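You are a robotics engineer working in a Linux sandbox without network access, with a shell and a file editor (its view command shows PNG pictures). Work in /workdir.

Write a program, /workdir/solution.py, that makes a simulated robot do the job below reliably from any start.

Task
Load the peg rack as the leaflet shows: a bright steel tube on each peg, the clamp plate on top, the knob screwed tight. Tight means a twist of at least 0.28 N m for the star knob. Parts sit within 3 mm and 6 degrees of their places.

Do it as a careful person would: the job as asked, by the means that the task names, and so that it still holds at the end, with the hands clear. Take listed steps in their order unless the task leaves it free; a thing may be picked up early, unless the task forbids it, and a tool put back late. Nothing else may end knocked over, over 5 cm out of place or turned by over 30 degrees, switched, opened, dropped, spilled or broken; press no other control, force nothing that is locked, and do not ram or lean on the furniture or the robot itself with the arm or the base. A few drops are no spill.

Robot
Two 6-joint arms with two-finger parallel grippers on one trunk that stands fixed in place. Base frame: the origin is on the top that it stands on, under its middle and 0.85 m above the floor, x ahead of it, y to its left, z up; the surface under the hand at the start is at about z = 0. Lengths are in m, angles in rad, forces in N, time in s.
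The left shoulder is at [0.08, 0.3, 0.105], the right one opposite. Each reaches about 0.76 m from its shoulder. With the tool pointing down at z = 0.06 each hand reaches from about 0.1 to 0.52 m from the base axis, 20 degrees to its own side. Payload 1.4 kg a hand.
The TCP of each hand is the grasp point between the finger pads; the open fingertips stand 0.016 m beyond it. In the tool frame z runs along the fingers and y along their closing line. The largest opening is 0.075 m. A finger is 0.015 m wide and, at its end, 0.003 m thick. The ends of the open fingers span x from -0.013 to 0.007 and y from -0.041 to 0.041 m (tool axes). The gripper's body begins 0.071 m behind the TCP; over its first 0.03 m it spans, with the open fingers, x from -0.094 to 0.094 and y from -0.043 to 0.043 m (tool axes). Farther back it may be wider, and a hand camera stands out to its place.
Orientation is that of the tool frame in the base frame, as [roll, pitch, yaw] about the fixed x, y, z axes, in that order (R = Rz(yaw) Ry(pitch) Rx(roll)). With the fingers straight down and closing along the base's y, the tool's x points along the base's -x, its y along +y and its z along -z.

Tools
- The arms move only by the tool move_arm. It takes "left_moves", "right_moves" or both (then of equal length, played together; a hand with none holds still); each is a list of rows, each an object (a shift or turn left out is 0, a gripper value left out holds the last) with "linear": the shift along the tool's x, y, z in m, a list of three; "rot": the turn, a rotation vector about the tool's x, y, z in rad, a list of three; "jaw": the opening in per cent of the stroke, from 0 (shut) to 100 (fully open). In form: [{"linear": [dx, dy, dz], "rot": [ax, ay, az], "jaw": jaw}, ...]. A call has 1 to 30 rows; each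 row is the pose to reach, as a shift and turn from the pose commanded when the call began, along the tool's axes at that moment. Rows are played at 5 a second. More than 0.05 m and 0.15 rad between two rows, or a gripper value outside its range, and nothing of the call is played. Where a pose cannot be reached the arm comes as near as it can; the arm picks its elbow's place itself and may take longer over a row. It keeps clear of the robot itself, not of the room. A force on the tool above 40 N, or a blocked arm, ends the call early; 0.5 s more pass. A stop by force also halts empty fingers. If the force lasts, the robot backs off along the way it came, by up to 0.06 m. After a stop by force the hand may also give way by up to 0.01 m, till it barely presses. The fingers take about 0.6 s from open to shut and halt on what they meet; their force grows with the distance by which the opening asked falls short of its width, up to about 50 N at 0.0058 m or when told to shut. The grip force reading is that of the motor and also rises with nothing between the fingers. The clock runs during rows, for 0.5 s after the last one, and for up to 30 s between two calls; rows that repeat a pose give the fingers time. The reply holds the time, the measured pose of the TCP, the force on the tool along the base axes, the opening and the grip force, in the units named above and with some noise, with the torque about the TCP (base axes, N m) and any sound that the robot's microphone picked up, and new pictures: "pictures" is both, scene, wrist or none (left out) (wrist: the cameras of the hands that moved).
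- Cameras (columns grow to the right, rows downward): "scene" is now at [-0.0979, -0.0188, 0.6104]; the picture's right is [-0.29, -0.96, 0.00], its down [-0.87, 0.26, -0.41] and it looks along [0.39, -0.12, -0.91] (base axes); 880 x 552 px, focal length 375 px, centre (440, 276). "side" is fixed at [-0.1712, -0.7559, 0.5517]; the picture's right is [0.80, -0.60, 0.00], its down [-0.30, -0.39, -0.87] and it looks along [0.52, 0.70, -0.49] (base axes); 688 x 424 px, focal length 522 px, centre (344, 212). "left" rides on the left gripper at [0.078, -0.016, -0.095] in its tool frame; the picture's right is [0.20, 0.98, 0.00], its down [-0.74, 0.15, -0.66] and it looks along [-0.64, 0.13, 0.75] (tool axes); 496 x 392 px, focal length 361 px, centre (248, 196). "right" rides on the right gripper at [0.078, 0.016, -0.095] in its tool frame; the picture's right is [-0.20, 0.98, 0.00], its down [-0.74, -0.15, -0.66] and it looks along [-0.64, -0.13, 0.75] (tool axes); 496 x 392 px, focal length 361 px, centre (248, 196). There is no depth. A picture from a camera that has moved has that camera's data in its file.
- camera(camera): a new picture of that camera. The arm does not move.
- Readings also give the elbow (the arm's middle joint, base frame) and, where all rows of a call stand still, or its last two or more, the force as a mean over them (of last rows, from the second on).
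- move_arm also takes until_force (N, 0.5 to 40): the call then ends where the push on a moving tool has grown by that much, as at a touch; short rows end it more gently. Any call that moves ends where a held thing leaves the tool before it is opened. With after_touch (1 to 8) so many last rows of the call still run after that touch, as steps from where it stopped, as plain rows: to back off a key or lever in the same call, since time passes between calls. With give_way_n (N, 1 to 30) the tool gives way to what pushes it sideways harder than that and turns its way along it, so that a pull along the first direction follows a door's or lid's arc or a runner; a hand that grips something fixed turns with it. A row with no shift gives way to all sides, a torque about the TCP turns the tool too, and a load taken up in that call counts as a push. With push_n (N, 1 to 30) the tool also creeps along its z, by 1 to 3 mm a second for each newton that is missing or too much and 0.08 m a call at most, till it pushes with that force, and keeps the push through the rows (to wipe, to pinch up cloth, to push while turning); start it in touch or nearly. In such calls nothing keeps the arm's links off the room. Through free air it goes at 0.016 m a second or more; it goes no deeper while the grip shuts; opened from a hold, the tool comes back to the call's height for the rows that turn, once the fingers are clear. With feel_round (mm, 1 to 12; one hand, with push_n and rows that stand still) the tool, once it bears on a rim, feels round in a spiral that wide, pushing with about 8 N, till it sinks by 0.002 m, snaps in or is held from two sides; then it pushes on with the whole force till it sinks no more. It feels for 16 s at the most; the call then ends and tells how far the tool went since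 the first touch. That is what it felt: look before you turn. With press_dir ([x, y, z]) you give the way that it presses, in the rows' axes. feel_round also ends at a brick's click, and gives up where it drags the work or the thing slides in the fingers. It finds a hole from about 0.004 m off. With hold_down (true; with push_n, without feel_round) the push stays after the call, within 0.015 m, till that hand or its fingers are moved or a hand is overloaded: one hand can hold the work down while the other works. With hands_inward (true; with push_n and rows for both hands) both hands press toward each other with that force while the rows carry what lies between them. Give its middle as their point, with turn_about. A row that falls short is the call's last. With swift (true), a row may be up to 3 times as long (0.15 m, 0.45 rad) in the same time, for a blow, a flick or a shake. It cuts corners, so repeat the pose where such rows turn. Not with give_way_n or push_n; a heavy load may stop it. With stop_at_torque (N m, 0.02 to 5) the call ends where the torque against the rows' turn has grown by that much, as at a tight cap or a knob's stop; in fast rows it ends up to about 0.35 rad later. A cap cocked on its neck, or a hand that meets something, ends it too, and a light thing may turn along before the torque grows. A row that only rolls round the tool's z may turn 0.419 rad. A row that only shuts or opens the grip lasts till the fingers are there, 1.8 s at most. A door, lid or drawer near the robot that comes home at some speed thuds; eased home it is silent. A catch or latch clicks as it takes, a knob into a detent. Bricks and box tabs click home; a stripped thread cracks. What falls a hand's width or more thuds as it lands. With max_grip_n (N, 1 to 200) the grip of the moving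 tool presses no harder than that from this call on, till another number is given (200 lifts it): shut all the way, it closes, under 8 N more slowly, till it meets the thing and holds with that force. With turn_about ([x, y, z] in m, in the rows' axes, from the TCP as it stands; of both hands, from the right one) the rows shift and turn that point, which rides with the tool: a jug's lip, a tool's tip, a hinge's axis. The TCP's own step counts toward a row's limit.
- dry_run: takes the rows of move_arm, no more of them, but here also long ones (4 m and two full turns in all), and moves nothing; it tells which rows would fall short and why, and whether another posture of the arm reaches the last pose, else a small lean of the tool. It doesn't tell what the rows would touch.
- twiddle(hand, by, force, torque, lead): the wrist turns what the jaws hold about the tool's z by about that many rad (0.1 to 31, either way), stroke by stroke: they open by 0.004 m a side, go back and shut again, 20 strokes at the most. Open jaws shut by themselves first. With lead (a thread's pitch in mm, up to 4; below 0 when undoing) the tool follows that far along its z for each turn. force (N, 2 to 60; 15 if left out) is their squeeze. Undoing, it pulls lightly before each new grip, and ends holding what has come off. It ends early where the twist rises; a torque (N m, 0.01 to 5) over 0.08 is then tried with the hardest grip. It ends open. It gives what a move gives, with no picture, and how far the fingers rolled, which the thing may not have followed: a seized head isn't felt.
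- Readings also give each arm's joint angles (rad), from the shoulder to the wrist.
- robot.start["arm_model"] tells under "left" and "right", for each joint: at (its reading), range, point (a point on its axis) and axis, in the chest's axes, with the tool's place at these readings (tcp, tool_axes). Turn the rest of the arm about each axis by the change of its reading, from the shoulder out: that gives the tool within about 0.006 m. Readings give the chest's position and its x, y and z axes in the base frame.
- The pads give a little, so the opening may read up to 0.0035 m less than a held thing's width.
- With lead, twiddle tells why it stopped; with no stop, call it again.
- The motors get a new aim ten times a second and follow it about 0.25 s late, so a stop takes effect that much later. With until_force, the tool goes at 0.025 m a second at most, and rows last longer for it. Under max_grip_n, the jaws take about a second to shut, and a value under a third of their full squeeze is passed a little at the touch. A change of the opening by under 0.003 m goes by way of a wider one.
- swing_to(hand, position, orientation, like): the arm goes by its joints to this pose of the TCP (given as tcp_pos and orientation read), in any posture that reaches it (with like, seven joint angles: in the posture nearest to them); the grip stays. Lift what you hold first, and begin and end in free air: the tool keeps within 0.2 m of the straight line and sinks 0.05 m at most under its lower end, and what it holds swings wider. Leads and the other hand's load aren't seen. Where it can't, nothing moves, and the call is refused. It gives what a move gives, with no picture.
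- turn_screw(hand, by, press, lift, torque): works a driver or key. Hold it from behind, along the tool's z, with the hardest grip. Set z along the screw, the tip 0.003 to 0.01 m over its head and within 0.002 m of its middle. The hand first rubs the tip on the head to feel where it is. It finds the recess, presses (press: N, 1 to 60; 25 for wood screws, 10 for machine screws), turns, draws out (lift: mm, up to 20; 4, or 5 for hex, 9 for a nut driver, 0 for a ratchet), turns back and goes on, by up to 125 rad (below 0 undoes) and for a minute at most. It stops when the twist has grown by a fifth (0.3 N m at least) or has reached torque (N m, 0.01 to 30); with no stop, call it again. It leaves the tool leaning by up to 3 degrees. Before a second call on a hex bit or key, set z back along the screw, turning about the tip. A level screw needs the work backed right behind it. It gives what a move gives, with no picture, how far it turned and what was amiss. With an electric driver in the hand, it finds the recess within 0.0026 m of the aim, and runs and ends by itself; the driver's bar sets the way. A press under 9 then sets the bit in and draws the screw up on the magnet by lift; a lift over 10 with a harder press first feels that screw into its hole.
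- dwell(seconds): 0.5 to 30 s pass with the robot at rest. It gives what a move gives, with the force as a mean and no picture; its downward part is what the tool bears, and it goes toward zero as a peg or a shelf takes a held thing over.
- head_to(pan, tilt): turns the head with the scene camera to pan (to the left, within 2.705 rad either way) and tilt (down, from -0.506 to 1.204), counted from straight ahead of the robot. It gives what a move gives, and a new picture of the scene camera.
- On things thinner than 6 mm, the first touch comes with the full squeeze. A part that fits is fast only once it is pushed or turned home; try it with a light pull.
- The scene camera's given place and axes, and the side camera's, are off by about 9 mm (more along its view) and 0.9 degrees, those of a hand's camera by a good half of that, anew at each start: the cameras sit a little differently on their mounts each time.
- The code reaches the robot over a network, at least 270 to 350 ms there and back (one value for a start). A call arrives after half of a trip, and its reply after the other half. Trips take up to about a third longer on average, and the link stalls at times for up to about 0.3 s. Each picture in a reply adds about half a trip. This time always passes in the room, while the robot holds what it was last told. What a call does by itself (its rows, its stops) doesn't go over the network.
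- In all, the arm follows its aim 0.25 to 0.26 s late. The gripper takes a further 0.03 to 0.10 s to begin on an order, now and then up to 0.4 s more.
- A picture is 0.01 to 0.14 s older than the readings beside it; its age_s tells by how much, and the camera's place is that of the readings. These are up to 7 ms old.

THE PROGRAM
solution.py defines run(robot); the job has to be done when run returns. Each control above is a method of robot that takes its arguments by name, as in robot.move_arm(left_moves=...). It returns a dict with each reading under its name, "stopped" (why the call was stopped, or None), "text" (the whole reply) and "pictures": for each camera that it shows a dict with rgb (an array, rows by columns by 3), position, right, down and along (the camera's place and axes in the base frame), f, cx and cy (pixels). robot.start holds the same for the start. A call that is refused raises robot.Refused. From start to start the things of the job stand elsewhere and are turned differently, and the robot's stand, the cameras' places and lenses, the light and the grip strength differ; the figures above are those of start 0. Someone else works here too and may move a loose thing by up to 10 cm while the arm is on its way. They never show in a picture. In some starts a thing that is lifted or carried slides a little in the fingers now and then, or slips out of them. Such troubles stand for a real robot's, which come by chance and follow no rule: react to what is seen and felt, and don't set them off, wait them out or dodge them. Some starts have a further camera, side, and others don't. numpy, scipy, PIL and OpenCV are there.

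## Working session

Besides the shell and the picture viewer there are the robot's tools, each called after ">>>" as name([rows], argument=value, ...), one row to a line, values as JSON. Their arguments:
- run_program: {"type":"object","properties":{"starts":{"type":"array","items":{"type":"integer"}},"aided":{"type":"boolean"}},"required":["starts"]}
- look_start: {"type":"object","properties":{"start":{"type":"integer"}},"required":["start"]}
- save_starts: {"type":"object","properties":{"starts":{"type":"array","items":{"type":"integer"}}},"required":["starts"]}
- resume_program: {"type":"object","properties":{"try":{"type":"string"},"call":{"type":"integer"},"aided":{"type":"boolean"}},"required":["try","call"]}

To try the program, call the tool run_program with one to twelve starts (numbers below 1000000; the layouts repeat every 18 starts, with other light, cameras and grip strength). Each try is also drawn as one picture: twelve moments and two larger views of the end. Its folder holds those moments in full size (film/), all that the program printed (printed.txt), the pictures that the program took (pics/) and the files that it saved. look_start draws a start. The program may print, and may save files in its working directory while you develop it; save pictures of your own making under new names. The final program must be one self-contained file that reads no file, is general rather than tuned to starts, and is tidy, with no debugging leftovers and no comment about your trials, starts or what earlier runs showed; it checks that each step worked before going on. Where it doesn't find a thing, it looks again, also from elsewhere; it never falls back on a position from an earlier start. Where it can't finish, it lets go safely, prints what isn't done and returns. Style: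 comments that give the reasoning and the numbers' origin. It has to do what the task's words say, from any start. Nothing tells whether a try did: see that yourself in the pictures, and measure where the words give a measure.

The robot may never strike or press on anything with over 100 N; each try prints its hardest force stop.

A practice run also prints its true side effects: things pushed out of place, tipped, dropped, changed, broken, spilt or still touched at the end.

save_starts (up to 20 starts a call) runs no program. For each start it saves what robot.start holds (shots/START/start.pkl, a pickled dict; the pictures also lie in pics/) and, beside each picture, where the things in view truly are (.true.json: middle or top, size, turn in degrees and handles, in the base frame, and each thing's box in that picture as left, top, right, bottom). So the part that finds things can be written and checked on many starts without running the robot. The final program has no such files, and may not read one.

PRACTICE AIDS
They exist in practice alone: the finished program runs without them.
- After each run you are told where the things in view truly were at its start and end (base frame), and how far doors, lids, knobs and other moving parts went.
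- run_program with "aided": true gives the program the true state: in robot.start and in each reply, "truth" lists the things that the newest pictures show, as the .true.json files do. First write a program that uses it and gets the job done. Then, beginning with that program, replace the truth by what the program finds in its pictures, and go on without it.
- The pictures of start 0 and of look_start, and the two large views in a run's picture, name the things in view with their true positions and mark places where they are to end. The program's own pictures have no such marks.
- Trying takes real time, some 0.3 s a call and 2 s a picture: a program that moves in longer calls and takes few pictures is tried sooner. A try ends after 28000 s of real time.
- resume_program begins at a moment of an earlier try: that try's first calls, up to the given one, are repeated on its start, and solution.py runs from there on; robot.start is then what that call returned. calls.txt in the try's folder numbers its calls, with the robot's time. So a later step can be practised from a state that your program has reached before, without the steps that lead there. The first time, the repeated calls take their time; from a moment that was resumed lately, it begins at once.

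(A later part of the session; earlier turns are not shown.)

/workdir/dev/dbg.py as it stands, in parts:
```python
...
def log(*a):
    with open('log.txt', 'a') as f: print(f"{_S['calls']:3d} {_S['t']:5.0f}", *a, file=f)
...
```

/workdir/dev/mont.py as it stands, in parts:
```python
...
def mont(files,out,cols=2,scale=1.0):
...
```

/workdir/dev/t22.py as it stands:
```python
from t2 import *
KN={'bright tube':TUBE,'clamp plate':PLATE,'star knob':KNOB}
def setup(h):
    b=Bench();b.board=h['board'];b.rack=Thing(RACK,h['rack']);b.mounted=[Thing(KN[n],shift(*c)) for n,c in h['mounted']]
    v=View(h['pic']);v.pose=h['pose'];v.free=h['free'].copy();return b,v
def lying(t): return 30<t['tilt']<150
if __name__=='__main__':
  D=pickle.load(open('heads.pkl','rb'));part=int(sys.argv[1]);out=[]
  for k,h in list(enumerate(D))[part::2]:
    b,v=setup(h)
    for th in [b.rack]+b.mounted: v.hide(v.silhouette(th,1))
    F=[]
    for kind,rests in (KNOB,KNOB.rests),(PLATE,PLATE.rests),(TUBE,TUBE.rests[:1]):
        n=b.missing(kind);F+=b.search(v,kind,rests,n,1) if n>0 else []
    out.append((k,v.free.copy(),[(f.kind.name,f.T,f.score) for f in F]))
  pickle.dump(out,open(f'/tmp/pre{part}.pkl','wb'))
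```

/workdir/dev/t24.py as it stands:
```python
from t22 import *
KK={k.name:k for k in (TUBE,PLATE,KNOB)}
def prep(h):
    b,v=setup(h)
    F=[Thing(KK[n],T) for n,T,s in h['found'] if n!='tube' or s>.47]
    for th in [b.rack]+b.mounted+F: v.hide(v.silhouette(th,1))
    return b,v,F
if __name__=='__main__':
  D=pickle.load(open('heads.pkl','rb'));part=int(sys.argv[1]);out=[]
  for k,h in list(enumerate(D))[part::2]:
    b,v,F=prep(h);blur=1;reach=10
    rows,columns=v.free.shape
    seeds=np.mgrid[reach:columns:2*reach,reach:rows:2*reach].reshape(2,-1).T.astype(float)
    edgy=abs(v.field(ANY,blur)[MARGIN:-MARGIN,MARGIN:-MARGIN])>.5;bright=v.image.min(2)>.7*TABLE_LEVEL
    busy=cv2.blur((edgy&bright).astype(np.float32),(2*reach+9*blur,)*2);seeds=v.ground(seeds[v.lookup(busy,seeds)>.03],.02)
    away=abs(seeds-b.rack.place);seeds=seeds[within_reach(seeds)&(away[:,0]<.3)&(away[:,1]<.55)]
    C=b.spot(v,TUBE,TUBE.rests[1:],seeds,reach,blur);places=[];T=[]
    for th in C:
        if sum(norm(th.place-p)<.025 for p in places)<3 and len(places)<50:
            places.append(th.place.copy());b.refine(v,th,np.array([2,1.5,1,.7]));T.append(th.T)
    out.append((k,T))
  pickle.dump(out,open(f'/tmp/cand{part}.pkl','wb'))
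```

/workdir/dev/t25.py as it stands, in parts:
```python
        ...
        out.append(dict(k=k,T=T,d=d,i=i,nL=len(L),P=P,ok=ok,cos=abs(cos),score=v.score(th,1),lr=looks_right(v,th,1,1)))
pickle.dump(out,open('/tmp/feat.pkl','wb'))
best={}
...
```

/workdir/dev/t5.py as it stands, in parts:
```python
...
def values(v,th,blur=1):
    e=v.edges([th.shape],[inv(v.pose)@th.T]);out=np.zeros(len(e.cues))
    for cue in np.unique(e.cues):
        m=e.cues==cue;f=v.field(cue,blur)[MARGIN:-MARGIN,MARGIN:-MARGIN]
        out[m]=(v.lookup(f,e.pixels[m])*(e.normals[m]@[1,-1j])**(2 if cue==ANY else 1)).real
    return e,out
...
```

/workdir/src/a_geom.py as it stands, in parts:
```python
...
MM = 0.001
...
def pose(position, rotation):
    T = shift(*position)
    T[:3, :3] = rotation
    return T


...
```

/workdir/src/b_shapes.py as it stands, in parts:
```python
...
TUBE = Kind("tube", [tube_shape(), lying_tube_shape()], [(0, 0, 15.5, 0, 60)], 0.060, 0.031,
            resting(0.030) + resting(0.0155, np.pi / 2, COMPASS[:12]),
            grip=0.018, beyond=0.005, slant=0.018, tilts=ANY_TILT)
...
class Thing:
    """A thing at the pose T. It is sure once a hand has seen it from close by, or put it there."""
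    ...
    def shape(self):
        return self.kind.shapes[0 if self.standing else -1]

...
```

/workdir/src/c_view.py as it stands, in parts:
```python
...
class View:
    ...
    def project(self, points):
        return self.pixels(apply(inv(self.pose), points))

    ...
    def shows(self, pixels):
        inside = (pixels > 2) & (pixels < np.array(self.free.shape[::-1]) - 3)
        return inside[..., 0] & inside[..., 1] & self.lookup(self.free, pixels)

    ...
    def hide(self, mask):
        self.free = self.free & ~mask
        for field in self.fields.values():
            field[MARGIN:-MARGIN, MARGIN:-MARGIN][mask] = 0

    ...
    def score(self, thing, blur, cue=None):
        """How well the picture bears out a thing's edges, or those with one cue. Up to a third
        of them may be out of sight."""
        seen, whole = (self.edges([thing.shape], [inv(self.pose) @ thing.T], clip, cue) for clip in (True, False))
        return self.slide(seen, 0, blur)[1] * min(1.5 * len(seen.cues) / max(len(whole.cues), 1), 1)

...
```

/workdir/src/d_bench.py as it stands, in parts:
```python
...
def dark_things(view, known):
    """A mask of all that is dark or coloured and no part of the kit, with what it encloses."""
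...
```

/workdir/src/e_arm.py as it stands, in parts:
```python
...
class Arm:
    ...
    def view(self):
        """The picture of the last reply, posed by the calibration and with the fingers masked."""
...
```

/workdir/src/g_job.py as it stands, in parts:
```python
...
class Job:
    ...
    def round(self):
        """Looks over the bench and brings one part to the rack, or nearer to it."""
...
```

View /workdir/v/m.png

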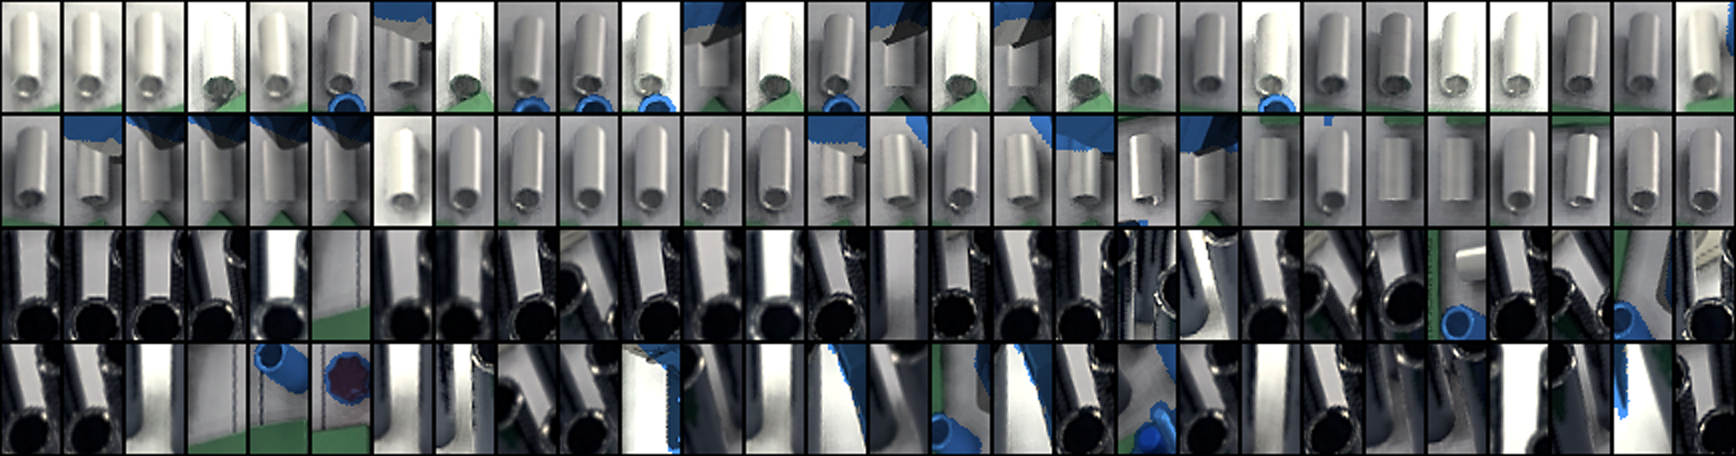

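```bash
cd /workdir/dev; export OMP_NUM_THREADS=1 OPENBLAS_NUM_THREADS=1; cat > t26.py <<'E'
from t24 import *
import warnings;warnings.simplefilter('ignore')
D=pickle.load(open('heads.pkl','rb'));O=pickle.load(open('/tmp/feat.pkl','rb'))
last=-1
for o in O:
    if o['k']!=last:
        last=o['k'];b,v,F=prep(D[last]);dark=cv2.dilate(dark_things(v,~v.free).astype(np.uint8),np.ones((5,5)))>0;v.hide(dark)
    th=Thing(TUBE,o['T']);T=th.T;o['s2']=v.score(th,1);o['s3']=v.score(th,2)
    ax=T[:3,2];ac=np.cross(ax,th.place-v.pose[:3,3]);ac/=norm(ac)
    g=th.place+np.arange(-54,55,2)[:,None,None]*MM*ax+np.arange(-28,29,2)[None,:,None]*MM*ac
    ok=v.shows(v.project(g.reshape(-1,3)).reshape(g.shape[:2]+(2,)))
    o['ok2']=ok[::-1] if ax@(v.pose[:3,3]-th.place)<0 else ok
pickle.dump(O,open('/tmp/feat.pkl','wb'))
E
python3 t26.py; cat > t27.py <<'E'
from t24 import *
import warnings;warnings.simplefilter('ignore')
O=pickle.load(open('/tmp/feat.pkl','rb'))
U,V=np.meshgrid(np.arange(-54,55,2),np.arange(-28,29,2),indexing='ij')
for o in O:
    I=np.log(o['P'].min(2).clip(20));I[~o['ok2']]=np.nan;sn=np.sqrt(1-o['cos']**2)
    bulge=15.9*o['cos']/sn*np.sqrt(np.maximum(1-(V/15.9)**2,0));u=U+bulge   # along the visible surface
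    body=(abs(u)<25)&(abs(V)<15);core=body&(abs(V)<7)
    m=lambda M:np.nanmedian(I[M]) if np.isfinite(I[M]).sum()>.25*M.sum() else np.nan
    c=m(core);o['c']=c
    o['sides']=[c-m((abs(u)<25)&(abs(V*s-14)<2.1)) for s in(-1,1)]
    o['halo']=[c-m((abs(u)<25)&(abs(V*s-19)<2.1)) for s in(-1,1)]
    o['ends']=[m((abs(u*s-23)<4)&(abs(V)<9))-m((abs(u*s-36)<4)&(abs(V)<9)) for s in(-1,1)]
    B=np.where(body,I,np.nan);prof=np.nanmedian(B,0);o['res']=np.sqrt(np.nanmean((B-prof)**2));o['amp']=np.nanstd(prof);o['vis']=o['ok2'][body].mean()
    o['curve']=c-np.nanmean([m(body&(abs(V*s-11)<1.1)) for s in(-1,1)])
    o['sat']=np.median((o['P'].max(2)/o['P'].min(2).clip(1))[core])
def report(name,f,show=False):
    best={}
    for o in O:
        o['f']=np.nan_to_num(f(o),nan=-9)
        if o['d']<.012 and o['f']>best.get((o['k'],o['i']),dict(f=-99))['f']: best[o['k'],o['i']]=o
    G=sorted(best.values(),key=lambda o:o['f']);B=sorted([o for o in O if o['d']>.04],key=lambda o:-o['f'])
    print(name,'true',np.round([G[i]['f'] for i in(0,1,3,7,14,28,70)],2),'false',np.round([B[i]['f'] for i in(0,1,3,7,14,28,70,140)],2))
    def im(o):
        P=o['P'].clip(0,255).astype(np.uint8)[...,::-1].copy();P[~o['ok2']]=P[~o['ok2']]*[1,.6,.3];return np.pad(P,((1,1),(1,1),(0,0)))
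    if show: mont([im(o) for o in G[:28]+B[:56]],'/workdir/v/m.png',28,2)
    return G,B
if __name__=='__main__':
  G,B=report('s2',lambda o:o['s2'])
  report('s3',lambda o:o['s3'])
  for k,f in dict(c=lambda o:np.exp(o['c']),side=lambda o:np.nanmin(o['sides']),halo=lambda o:np.nanmin(o['halo']),far=lambda o:o['ends'][0],near=lambda o:o['ends'][1],res=lambda o:o['res'],amp=lambda o:o['amp'],ratio=lambda o:o['amp']/(o['res']+.01),curve=lambda o:o['curve'],sat=lambda o:o['sat'],vis=lambda o:o['vis']).items():
    print(k,np.nanpercentile([f(o) for o in G],[0,2,10,50,90,100]).round(2),np.nanpercentile([f(o) for o in B[:500]],[2,10,50,90,98]).round(2))
  report('s3',lambda o:o['s3'],1)
E
rm -f ../v/m.png; python3 t27.py
```

```text
s2 true [0.22 0.23 0.34 0.47 0.51 0.58 0.79] false [0.66 0.64 0.64 0.63 0.61 0.58 0.56 0.52]
s3 true [0.29 0.3  0.4  0.47 0.5  0.58 0.79] false [0.7  0.7  0.69 0.67 0.65 0.63 0.59 0.57]
c [109.16 115.41 132.75 148.43 242.69 282.56] [113.68 126.61 167.56 253.22 266.58]
side [-0.62 -0.58 -0.47 -0.18  0.17  0.34] [-0.09 -0.06  0.01  0.08  0.37]
halo [-0.28 -0.22  0.02  0.17  0.48  1.28] [-0.04  0.    0.12  0.54  0.96]
far [-0.34 -0.22 -0.12  0.65  1.13  1.63] [-0.08 -0.02  0.01  0.26  0.87]
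near [0.15 0.17 0.26 0.79 1.15 1.54] [-0.04 -0.01  0.08  0.73  0.97]
res [0.01 0.01 0.02 0.03 0.06 0.41] [0.01 0.02 0.06 0.12 0.28]
amp [0.05 0.06 0.14 0.22 0.29 0.31] [0.01 0.01 0.05 0.14 0.36]
ratio [ 0.59  0.8   2.73  5.41  9.32 11.27] [0.12 0.18 0.75 2.48 4.75]
curve [-0.26 -0.2  -0.16 -0.07  0.1   0.34] [-0.03 -0.    0.03  0.11  0.39]
sat [1.01 1.01 1.01 1.03 1.09 1.22] [1.01 1.01 1.03 1.06 1.11]
vis [0.81 0.82 0.94 1.   1.   1.  ] [0.58 0.86 1.   1.   1.  ]
s3 true [0.29 0.3  0.4  0.47 0.5  0.58 0.79] false [0.7  0.7  0.69 0.67 0.65 0.63 0.59 0.57]
```

View /workdir/v/m.png

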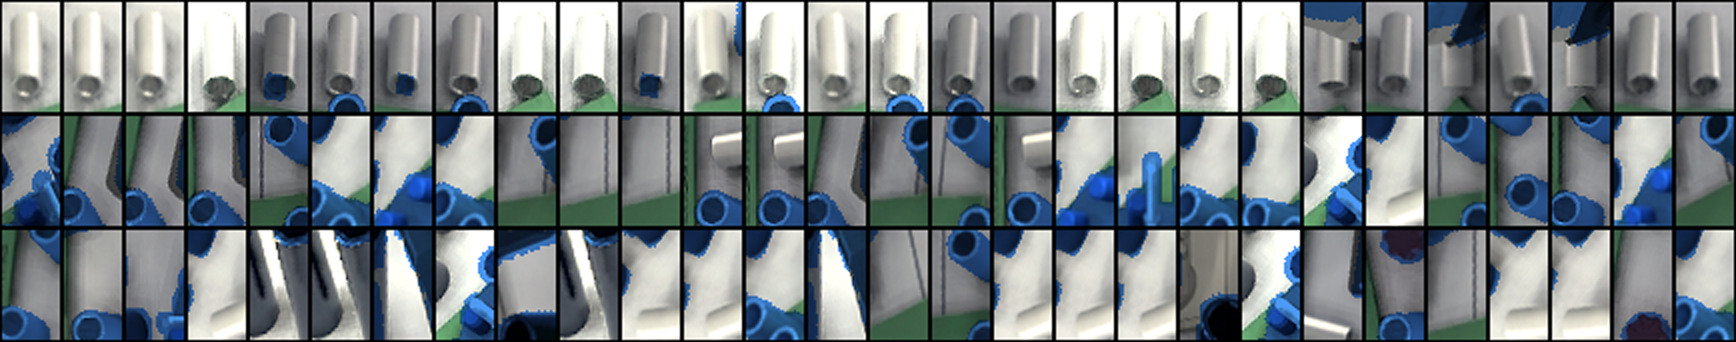

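```bash
cd /workdir/dev; export OMP_NUM_THREADS=1 OPENBLAS_NUM_THREADS=1; cat > t28.py <<'E'
from t27 import *
G,B=report('s2',lambda o:o['s2'])
def im(o):
    P=o['P'].clip(0,255).astype(np.uint8)[...,::-1].copy();P[~o['ok2']]=P[~o['ok2']]*[1,.6,.3];return np.pad(P,((1,1),(1,1),(0,0)))
mont([im(o) for o in G[28:]],'/workdir/v/m.png',28,2)
for o in G[40::20]: print(o['P'][22:30].min(2).mean(0).round().astype(int),np.round(o['sides'],2),round(o['cos'],2))
E
rm -f ../v/m.png; python3 t28.py
```

```text
s2 true [0.22 0.23 0.34 0.47 0.51 0.58 0.79] false [0.66 0.64 0.64 0.63 0.61 0.58 0.56 0.52]
[161 162 158 157 152 149 145 154 167 174 173 171 162 157 163 185 206 202 177 152 134 126  81  57  66  72  73  81  87] [0.1  0.29] 0.33
[168 169 166 161 156 155 147 155 173 181 181 180 172 168 175 199 221 217 192 163 144 130  92  68  76  87  94 101 110] [0.16 0.36] 0.36
[ 89  80  74  68  59  54  73 107 109 113 118 127 135 139 143 145 146 154 191 242 235 159 119 118 120 128 130 131 136] [ 0.29 -0.1 ] 0.38
[110 106 105 104  99  95 104 161 231 222 160 134 132 132 129 125 122 115 109 106 104  98  65  47  55  64  68  72  83] [-0.25  0.25] 0.32
[144 139 136 134 129 120 136 151 151 156 160 167 170 171 173 193 231 233 233 218 165 138  86  41  80  86  93 102 113] [0.15 0.23] 0.44
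```

View /workdir/v/m.png

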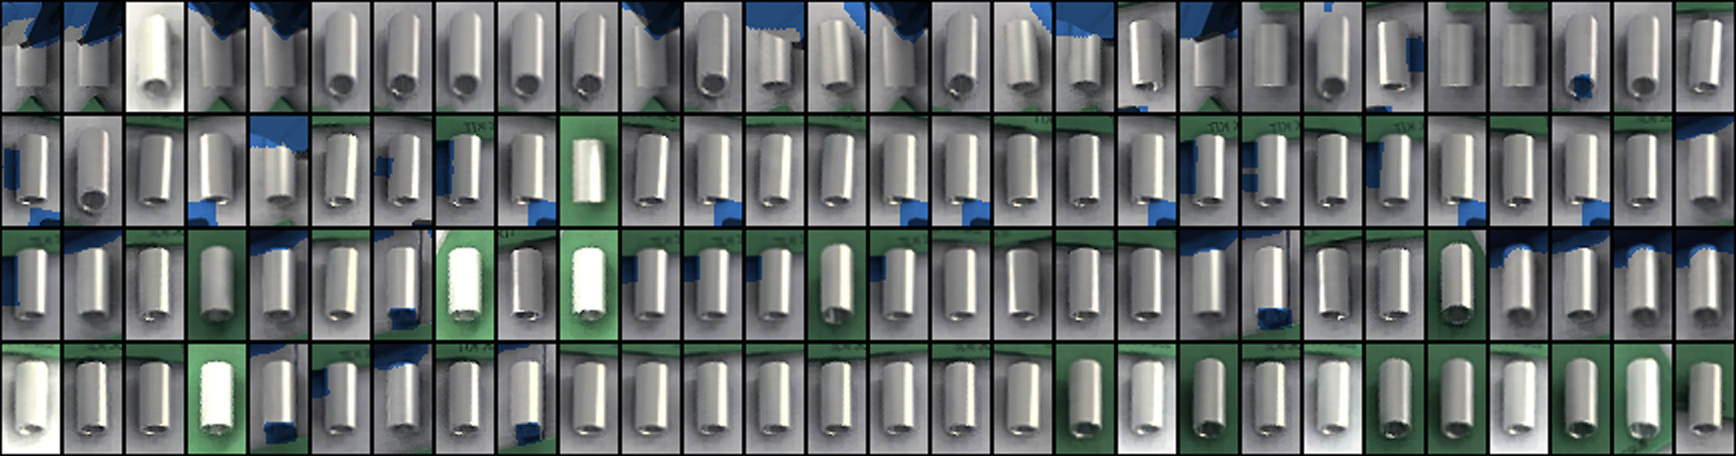

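```bash
cd /workdir/dev; export OMP_NUM_THREADS=1 OPENBLAS_NUM_THREADS=1; cat > t29.py <<'E'
from t27 import *
for o in O:
    I=np.log(o['P'].min(2).clip(20));I[~o['ok2']]=np.nan;sn=np.sqrt(1-o['cos']**2)
    u=U+15.9*o['cos']/sn*np.sqrt(np.maximum(1-(V/15.9)**2,0))
    W=abs(V)<13;B=np.where(W&(abs(u)<24),I,np.nan);prof=np.nanmedian(B,0)
    E=abs(I-prof)
    mm=lambda M:np.nanmean(E[M]) if np.isfinite(E[M]).sum()>.3*M.sum() else np.nan
    o['r']=mm(W&(abs(u)<24));o['D']=[mm(W&(abs(u*s-38)<5)) for s in(-1,1)]
    o['a']=np.nanmean(abs(prof-np.nanmean(prof)));o['tv']=np.nanmean(abs(np.diff(prof)))
    o['mx']=np.exp(np.nanmax(prof));o['mn']=np.exp(np.nanmin(prof))
    wide=np.nanmedian(np.where(abs(u)<24,I,np.nan),0);o['wide']=wide
    o['fl']=[wide[14+7*s]-wide[14+9*s] for s in(-1,1)]
    o['cv']=np.nanmean(abs(prof[2:]+prof[:-2]-2*prof[1:-1]))
def base(o): return (o['sat']<1.3)*(o['vis']>.6)*(o['mn']>60)
if __name__=='__main__':
  for n in(.01,.02,.04):
    report('a/r',lambda o:base(o)*o['a']/(o['r']+n))
    report('D/r',lambda o:base(o)*np.nanmin(o['D'])/(o['r']+n))
    report('min',lambda o:base(o)*min(o['a']*1.5,np.nanmin(o['D']))/(o['r']+n))
    report('geo',lambda o:base(o)*np.sqrt(o['a']*np.nanmin(o['D']))/(o['r']+n))
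    report('geo*s',lambda o:base(o)*np.sqrt(o['a']*np.nanmin(o['D']))/(o['r']+n)*o['s2'])
  report('geo*s',lambda o:base(o)*np.sqrt(o['a']*np.nanmin(o['D']))/(o['r']+.01)*o['s2'],1)
E
rm -f ../v/m.png; python3 t29.py
```

```text
a/r true [1.05 1.16 1.3  2.31 2.83 3.8  6.57] false [12.76  9.72  6.79  5.84  5.34  4.88  3.99  3.3 ]
D/r true [ 2.02  2.25  3.4   4.04  5.83  7.5  17.82] false [92.91 85.59 83.54 53.28 19.74 14.88  8.67  6.49]
min true [1.58 1.74 1.95 2.34 3.85 4.93 9.02] false [8.76 6.29 4.68 4.5  3.91 3.21 2.68 2.35]
geo true [ 1.53  2.09  2.38  3.45  3.97  5.83 10.27] false [14.57 10.68  8.96  5.33  4.34  3.86  3.11  2.58]
geo*s true [0.95 0.99 1.09 1.39 1.9  3.42 8.1 ] false [7.2  5.01 4.64 2.72 2.3  1.83 1.18 1.  ]
a/r true [0.93 1.1  1.15 1.63 1.82 2.74 4.55] false [10.29  7.7   5.2   4.76  4.3   3.65  2.8   2.37]
D/r true [ 1.77  1.83  2.38  2.64  4.18  5.14 13.07] false [58.34 55.17 53.77 33.38 16.1  11.7   6.74  5.15]
min true [1.4  1.64 1.72 2.04 2.53 3.75 6.46] false [5.95 4.58 3.33 3.14 2.7  2.41 2.15 1.9 ]
geo true [1.45 1.87 1.94 2.11 3.11 4.28 7.25] false [10.14  6.71  5.89  4.21  3.41  3.04  2.48  2.09]
geo*s true [0.68 0.69 0.78 1.08 1.29 2.38 5.82] false [5.01 3.15 2.98 2.18 1.68 1.33 0.97 0.78]
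a/r true [0.76 0.88 0.9  1.   1.07 1.68 2.88] false [7.41 5.94 4.32 4.   3.64 2.46 1.94 1.54]
D/r true [1.24 1.28 1.42 1.67 2.51 3.14 8.92] false [33.45 32.25 31.39 17.93 11.76  9.14  4.85  3.74]
min true [1.13 1.24 1.32 1.37 1.56 2.41 4.19] false [3.63 2.96 2.48 2.2  2.09 1.9  1.62 1.41]
geo true [1.13 1.15 1.22 1.35 2.02 2.6  4.57] false [6.3  4.05 3.44 3.02 2.72 2.31 1.89 1.6 ]
geo*s true [0.39 0.44 0.49 0.63 1.03 1.5  3.74] false [3.11 1.9  1.8  1.57 1.23 0.98 0.7  0.58]
geo*s true [0.95 0.99 1.09 1.39 1.9  3.42 8.1 ] false [7.2  5.01 4.64 2.72 2.3  1.83 1.18 1.  ]
```

View /workdir/v/m.png

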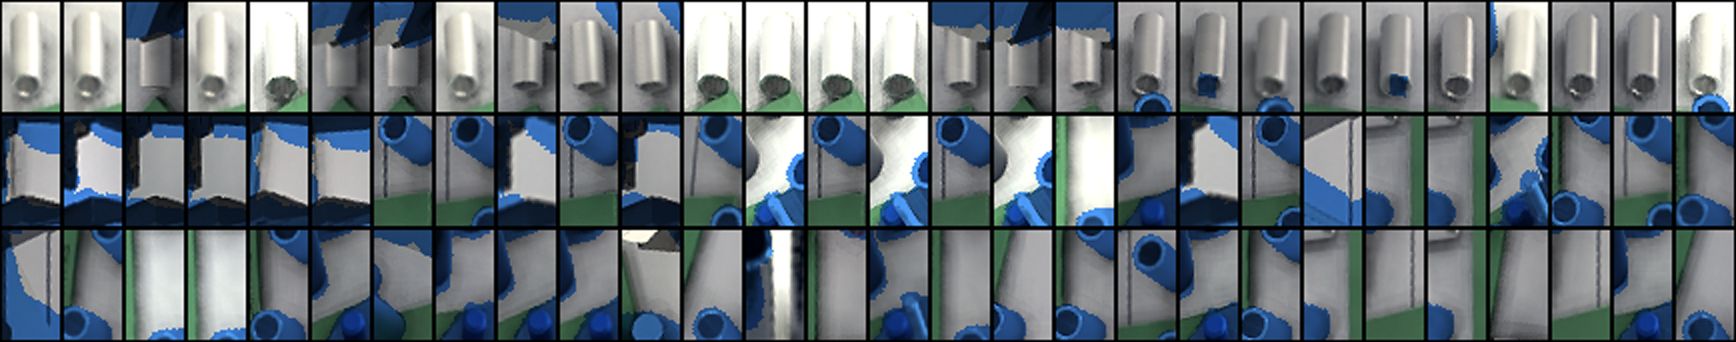

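```bash
cd /workdir/dev; export OMP_NUM_THREADS=1 OPENBLAS_NUM_THREADS=1; cat > t30.py <<'E'
from t29 import *
from scipy.optimize import minimize
for o in O:
    w=o['wide'];p=w[8:21]
    o['md']=np.nanmedian(abs(np.diff(p)))
    o['top']=np.nanmax(p)-np.nanmax([w[:5],w[-5:]])       # brighter than the surroundings
    o['top2']=np.nanmax(p)-np.nanmax([np.nanmin(w[4:8]),np.nanmin(w[-8:-4])])  # ridge over the higher valley
    o['top3']=np.nanmedian(p)-np.nanmax([np.nanmin(w[4:8]),np.nanmin(w[-8:-4])])
    o['va']=o['ok2'][5:-5,3:-3].mean()
    o['fe']=np.nanmin([np.nanmax(abs(w[5:8]-w[7:10])),np.nanmax(abs(w[-8:-5]-w[-10:-7]))])
lg=lambda x,n=.01:np.log(np.maximum(np.nan_to_num(x),0)+n)
FE=dict(s2=lambda o:o['s2'],a=lambda o:lg(o['a']),md=lambda o:lg(o['md'],.003),r=lambda o:lg(o['r']),Df=lambda o:lg(o['D'][0]),Dn=lambda o:lg(o['D'][1]),Dm=lambda o:lg(np.nanmin(o['D'])),
 top=lambda o:lg(o['top'],.05),top2=lambda o:lg(o['top2'],.02),top3=lambda o:lg(o['top3'],.02),va=lambda o:o['va'],fe=lambda o:lg(o['fe']),near=lambda o:lg(o['ends'][1],.05),far=lambda o:lg(o['ends'][0],.05),cv=lambda o:lg(o['cv'],.003))
G,B=report('geo*s',lambda o:base(o)*np.sqrt(o['a']*np.nanmin(o['D']))/(o['r']+.01)*o['s2'])
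B=[o for o in B if base(o)]
X={k:np.array([f(o) for o in G+B]) for k,f in FE.items()};y=np.r_[np.ones(len(G)),-np.ones(len(B))]
def fit(keys):
    A=np.c_[np.array([X[k] for k in keys]).T,np.ones(len(y))];sd=np.r_[A.std(0)[:-1],0]
    r=minimize(lambda w:np.logaddexp(0,-y*(A@w)).sum()+.1*((w*sd)**2).sum(),np.zeros(A.shape[1]));return r.fun,r.x
keys=[]
for _ in range(7):
    c=sorted((fit(keys+[k])[0],k) for k in FE if k not in keys);keys.append(c[0][1]);print([(round(a),k) for a,k in c[:4]],fit(keys)[1].round(1))
w=fit(keys)[1]
report('lr',lambda o:np.r_[[FE[k](o) for k in keys],1]@w if base(o) else -20,1)
E
rm -f ../v/m.png; python3 t30.py
```

```text
geo*s true [0.95 0.99 1.09 1.39 1.9  3.42 8.1 ] false [7.2  5.01 4.64 2.72 2.3  1.83 1.18 1.  ]
[(181, 's2'), (281, 'fe'), (343, 'md'), (358, 'top2')] [ 24.5 -15.7]
[(125, 'md'), (133, 'fe'), (145, 'a'), (147, 'near')] [19.1  2.8 -1.9]
[(62, 'r'), (88, 'near'), (98, 'fe'), (101, 'Dn')] [21.4  6.2 -4.5 -6.3]
[(36, 'near'), (36, 'Dn'), (42, 'Dm'), (57, 'fe')] [20.5  6.3 -4.9  1.7 -3.7]
[(24, 'fe'), (32, 'Dm'), (33, 'top2'), (33, 'Dn')] [17.1  5.7 -4.4  2.4  2.   2.1]
[(12, 'top3'), (17, 'Dm'), (22, 'top'), (22, 'top2')] [17.5  5.2 -4.8  3.1  3.9 -1.9 -0.3]
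[(10, 'top2'), (11, 'Dm'), (11, 'Dn'), (12, 'top')] [15.4  4.9 -4.9  3.1  2.9 -2.6  1.9 -1.8]
lr true [ 0.03  0.36  1.26  2.57  3.65  7.03 12.66] false [-0.98 -1.46 -2.25 -2.89 -3.34 -3.94 -5.26 -6.96]
```

View /workdir/v/m.png

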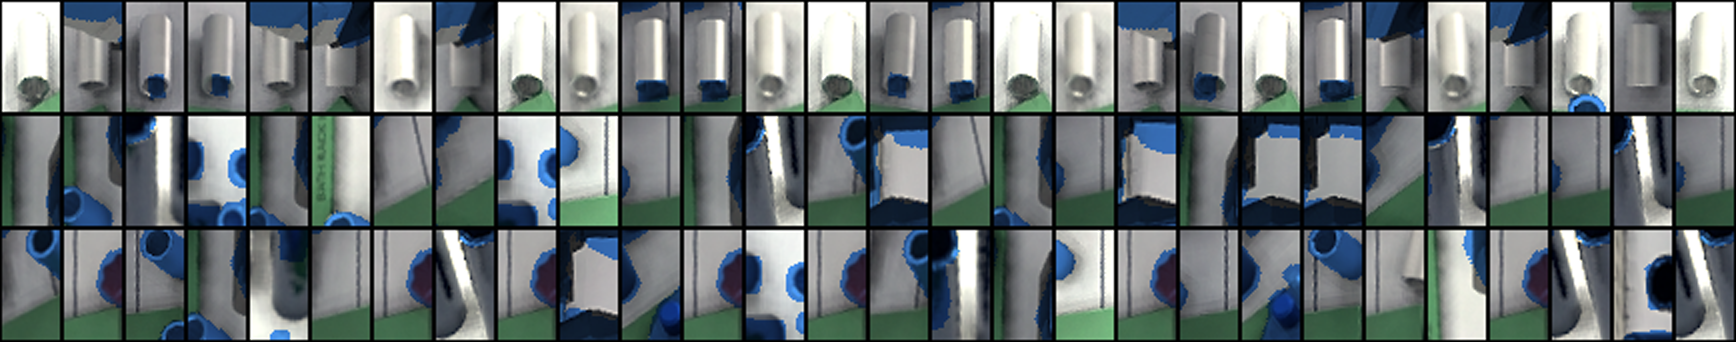

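```bash
cd /workdir/dev; export OMP_NUM_THREADS=1 OPENBLAS_NUM_THREADS=1; cat > t31.py <<'E'
from t24 import *
from scipy.optimize import minimize
import warnings;warnings.simplefilter('ignore')
def measures(view,thing,blur):
    axis,ray=thing.T[:3,Z],thing.place-view.pose[:3,3]
    across=np.cross(axis,ray);across/=norm(across)
    facing=np.cross(axis,across)
    facing*=-np.sign(facing@ray)
    along,side=np.mgrid[-42:43:2,-20:21:2]*MM
    rise=np.sqrt(np.maximum(0.0159**2-side**2,0))
    pixels=view.project((thing.place+along[...,None]*axis+side[...,None]*across+rise[...,None]*facing).reshape(-1,3)).reshape(along.shape+(2,))
    key='grey',blur
    if key not in view.__dict__: view.__dict__[key]=np.log(np.maximum(cv2.blur(view.image.min(2),(2*blur-1,)*2),20))
    shade=np.ma.array(cv2.remap(view.__dict__[key],pixels.astype(np.float32),None,cv2.INTER_LINEAR),mask=~view.shows(pixels))
    profile=np.ma.median(shade[10:-10],0);miss=abs(shade-profile)[:,4:-4]
    if shade[10:-10,4:-4].count()<150: return None
    f=lambda x,d:float(np.ma.filled(x,d))
    steps=abs(profile[2:]-profile[:-2])
    return dict(md=f(np.ma.median(abs(np.diff(profile[4:-4]))),0),r=f(miss[10:-10].mean(),1),rm=f(np.ma.median(miss[10:-10]),1),D=[f(miss[:5].mean(),.1),f(miss[-5:].mean(),.1)],fe=[f(steps[:3].max(),.1),f(steps[-3:].max(),.1)],lo=f(profile[4:-4].min(),0),mid=f(np.ma.median(profile[4:-4]),0))
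if __name__=='__main__':
  D=pickle.load(open('heads.pkl','rb'));O=pickle.load(open('/tmp/feat.pkl','rb'));last=-1
  for o in O:
    if o['k']!=last: last=o['k'];b,v,F=prep(D[last])
    o['m']=measures(v,Thing(TUBE,o['T']),1)
  pickle.dump(O,open('/tmp/feat.pkl','wb'))
E
python3 t31.py; cat > t32.py <<'E'
from t24 import *
from scipy.optimize import minimize
O=[o for o in pickle.load(open('/tmp/feat.pkl','rb')) if o['m']]
def report(name,f,show=False):
    best={}
    for o in O:
        o['f']=f(o)
        if o['d']<.012 and o['f']>best.get((o['k'],o['i']),dict(f=-99))['f']: best[o['k'],o['i']]=o
    G=sorted(best.values(),key=lambda o:o['f']);B=sorted([o for o in O if o['d']>.04],key=lambda o:-o['f'])
    print(name,len(G),'true',np.round([G[i]['f'] for i in(0,1,3,7,14,28,70)],2),'false',np.round([B[i]['f'] for i in(0,1,3,7,14,28,70,140)],2))
    def im(o):
        P=o['P'].clip(0,255).astype(np.uint8)[...,::-1].copy();P[~o['ok']]=P[~o['ok']]*[1,.6,.3];return np.pad(P,((1,1),(1,1),(0,0)))
    if show: mont([im(o) for o in G[:28]+B[:28]],'/workdir/v/m.png',28,2)
    return G,B
L=np.log
FE=dict(s=lambda o:o['score'],s2=lambda o:o['s2'],md=lambda o:L(o['m']['md']+.003),r=lambda o:L(o['m']['r']+.01),rm=lambda o:L(o['m']['rm']+.01),Dm=lambda o:L(min(o['m']['D'])+.02),Dx=lambda o:L(max(o['m']['D'])+.02),fe=lambda o:L(min(o['m']['fe'])+.02),fx=lambda o:L(max(o['m']['fe'])+.02),lo=lambda o:min(o['m']['lo'],4.6),mid=lambda o:o['m']['mid'])
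G,B=report('0',lambda o:o['score']+.25*(FE['md'](o)-FE['r'](o)))
X={k:np.array([f(o) for o in G+B]) for k,f in FE.items()};y=np.r_[np.ones(len(G)),-np.ones(len(B))]
def fit(keys):
    A=np.c_[np.array([X[k] for k in keys]).T,np.ones(len(y))];sd=np.r_[A.std(0)[:-1],0]
    r=minimize(lambda w:np.logaddexp(0,-y*(A@w)).sum()+.1*((w*sd)**2).sum(),np.zeros(A.shape[1]));return r.fun,r.x
for ban in('s','s2'):
  keys=[]
  for _ in range(7):
    c=sorted((fit(keys+[k])[0],k) for k in FE if k not in keys+[ban]);keys.append(c[0][1]);print([(round(a),k) for a,k in c[:3]],fit(keys)[1].round(1))
  w=fit(keys)[1]
  report('lr',lambda o:np.r_[[FE[k](o) for k in keys],1]@w,1)
E
python3 t32.py
```

```text
0 140 true [0.12 0.16 0.35 0.48 0.58 0.66 0.89] false [0.68 0.66 0.65 0.65 0.62 0.57 0.53 0.47]
[(183, 's2'), (575, 'fe'), (594, 'rm')] [ 24.4 -15.7]
[(133, 'md'), (153, 'fe'), (162, 'rm')] [20.9  2.3 -4.9]
[(58, 'rm'), (75, 'r'), (105, 'lo')] [ 21.2   5.3  -6.3 -17.7]
[(40, 'Dx'), (49, 'Dm'), (50, 'fx')] [ 21.2   5.8  -6.9   1.6 -16.9]
[(34, 'lo'), (35, 'fe'), (37, 'r')] [ 19.    6.2  -6.    1.6   5.5 -36.2]
[(24, 'fe'), (32, 'Dm'), (33, 'mid')] [ 13.    5.6  -5.9   1.9   9.2   1.6 -48.4]
[(23, 'r'), (23, 'fx'), (23, 'Dm')] [ 13.2   5.8  -4.6   2.2   6.8   1.8  -1.1 -35.3]
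lr 140 true [-2.49 -1.53  0.38  1.36  3.    4.5   8.3 ] false [-0.79 -1.24 -1.6  -2.07 -2.52 -2.95 -4.21 -5.37]
[(258, 's'), (575, 'fe'), (594, 'rm')] [ 21.7 -15.4]
[(220, 'r'), (222, 'lo'), (224, 'rm')] [ 20.1  -1.6 -19.3]
[(112, 'md'), (193, 'Dm'), (205, 'lo')] [ 19.1  -4.4   3.7 -14.3]
[(69, 'lo'), (90, 'rm'), (95, 'Dx')] [ 19.4  -3.3   6.    9.8 -46.5]
[(52, 'rm'), (54, 'Dx'), (61, 'Dm')] [ 19.3   0.4   6.    9.   -5.9 -52.4]
[(37, 'Dx'), (42, 'Dm'), (47, 'fe')] [ 19.   -0.5   6.3   8.4  -5.5   1.5 -48.8]
[(31, 'fe'), (35, 'Dm'), (36, 'mid')] [ 11.   -1.1   6.3   9.9  -5.2   1.6   1.2 -49.7]
lr 140 true [-3.43 -2.78 -0.82  1.01  2.45  3.49  7.28] false [-0.69 -1.25 -1.34 -1.85 -2.32 -2.76 -3.89 -4.75]
```

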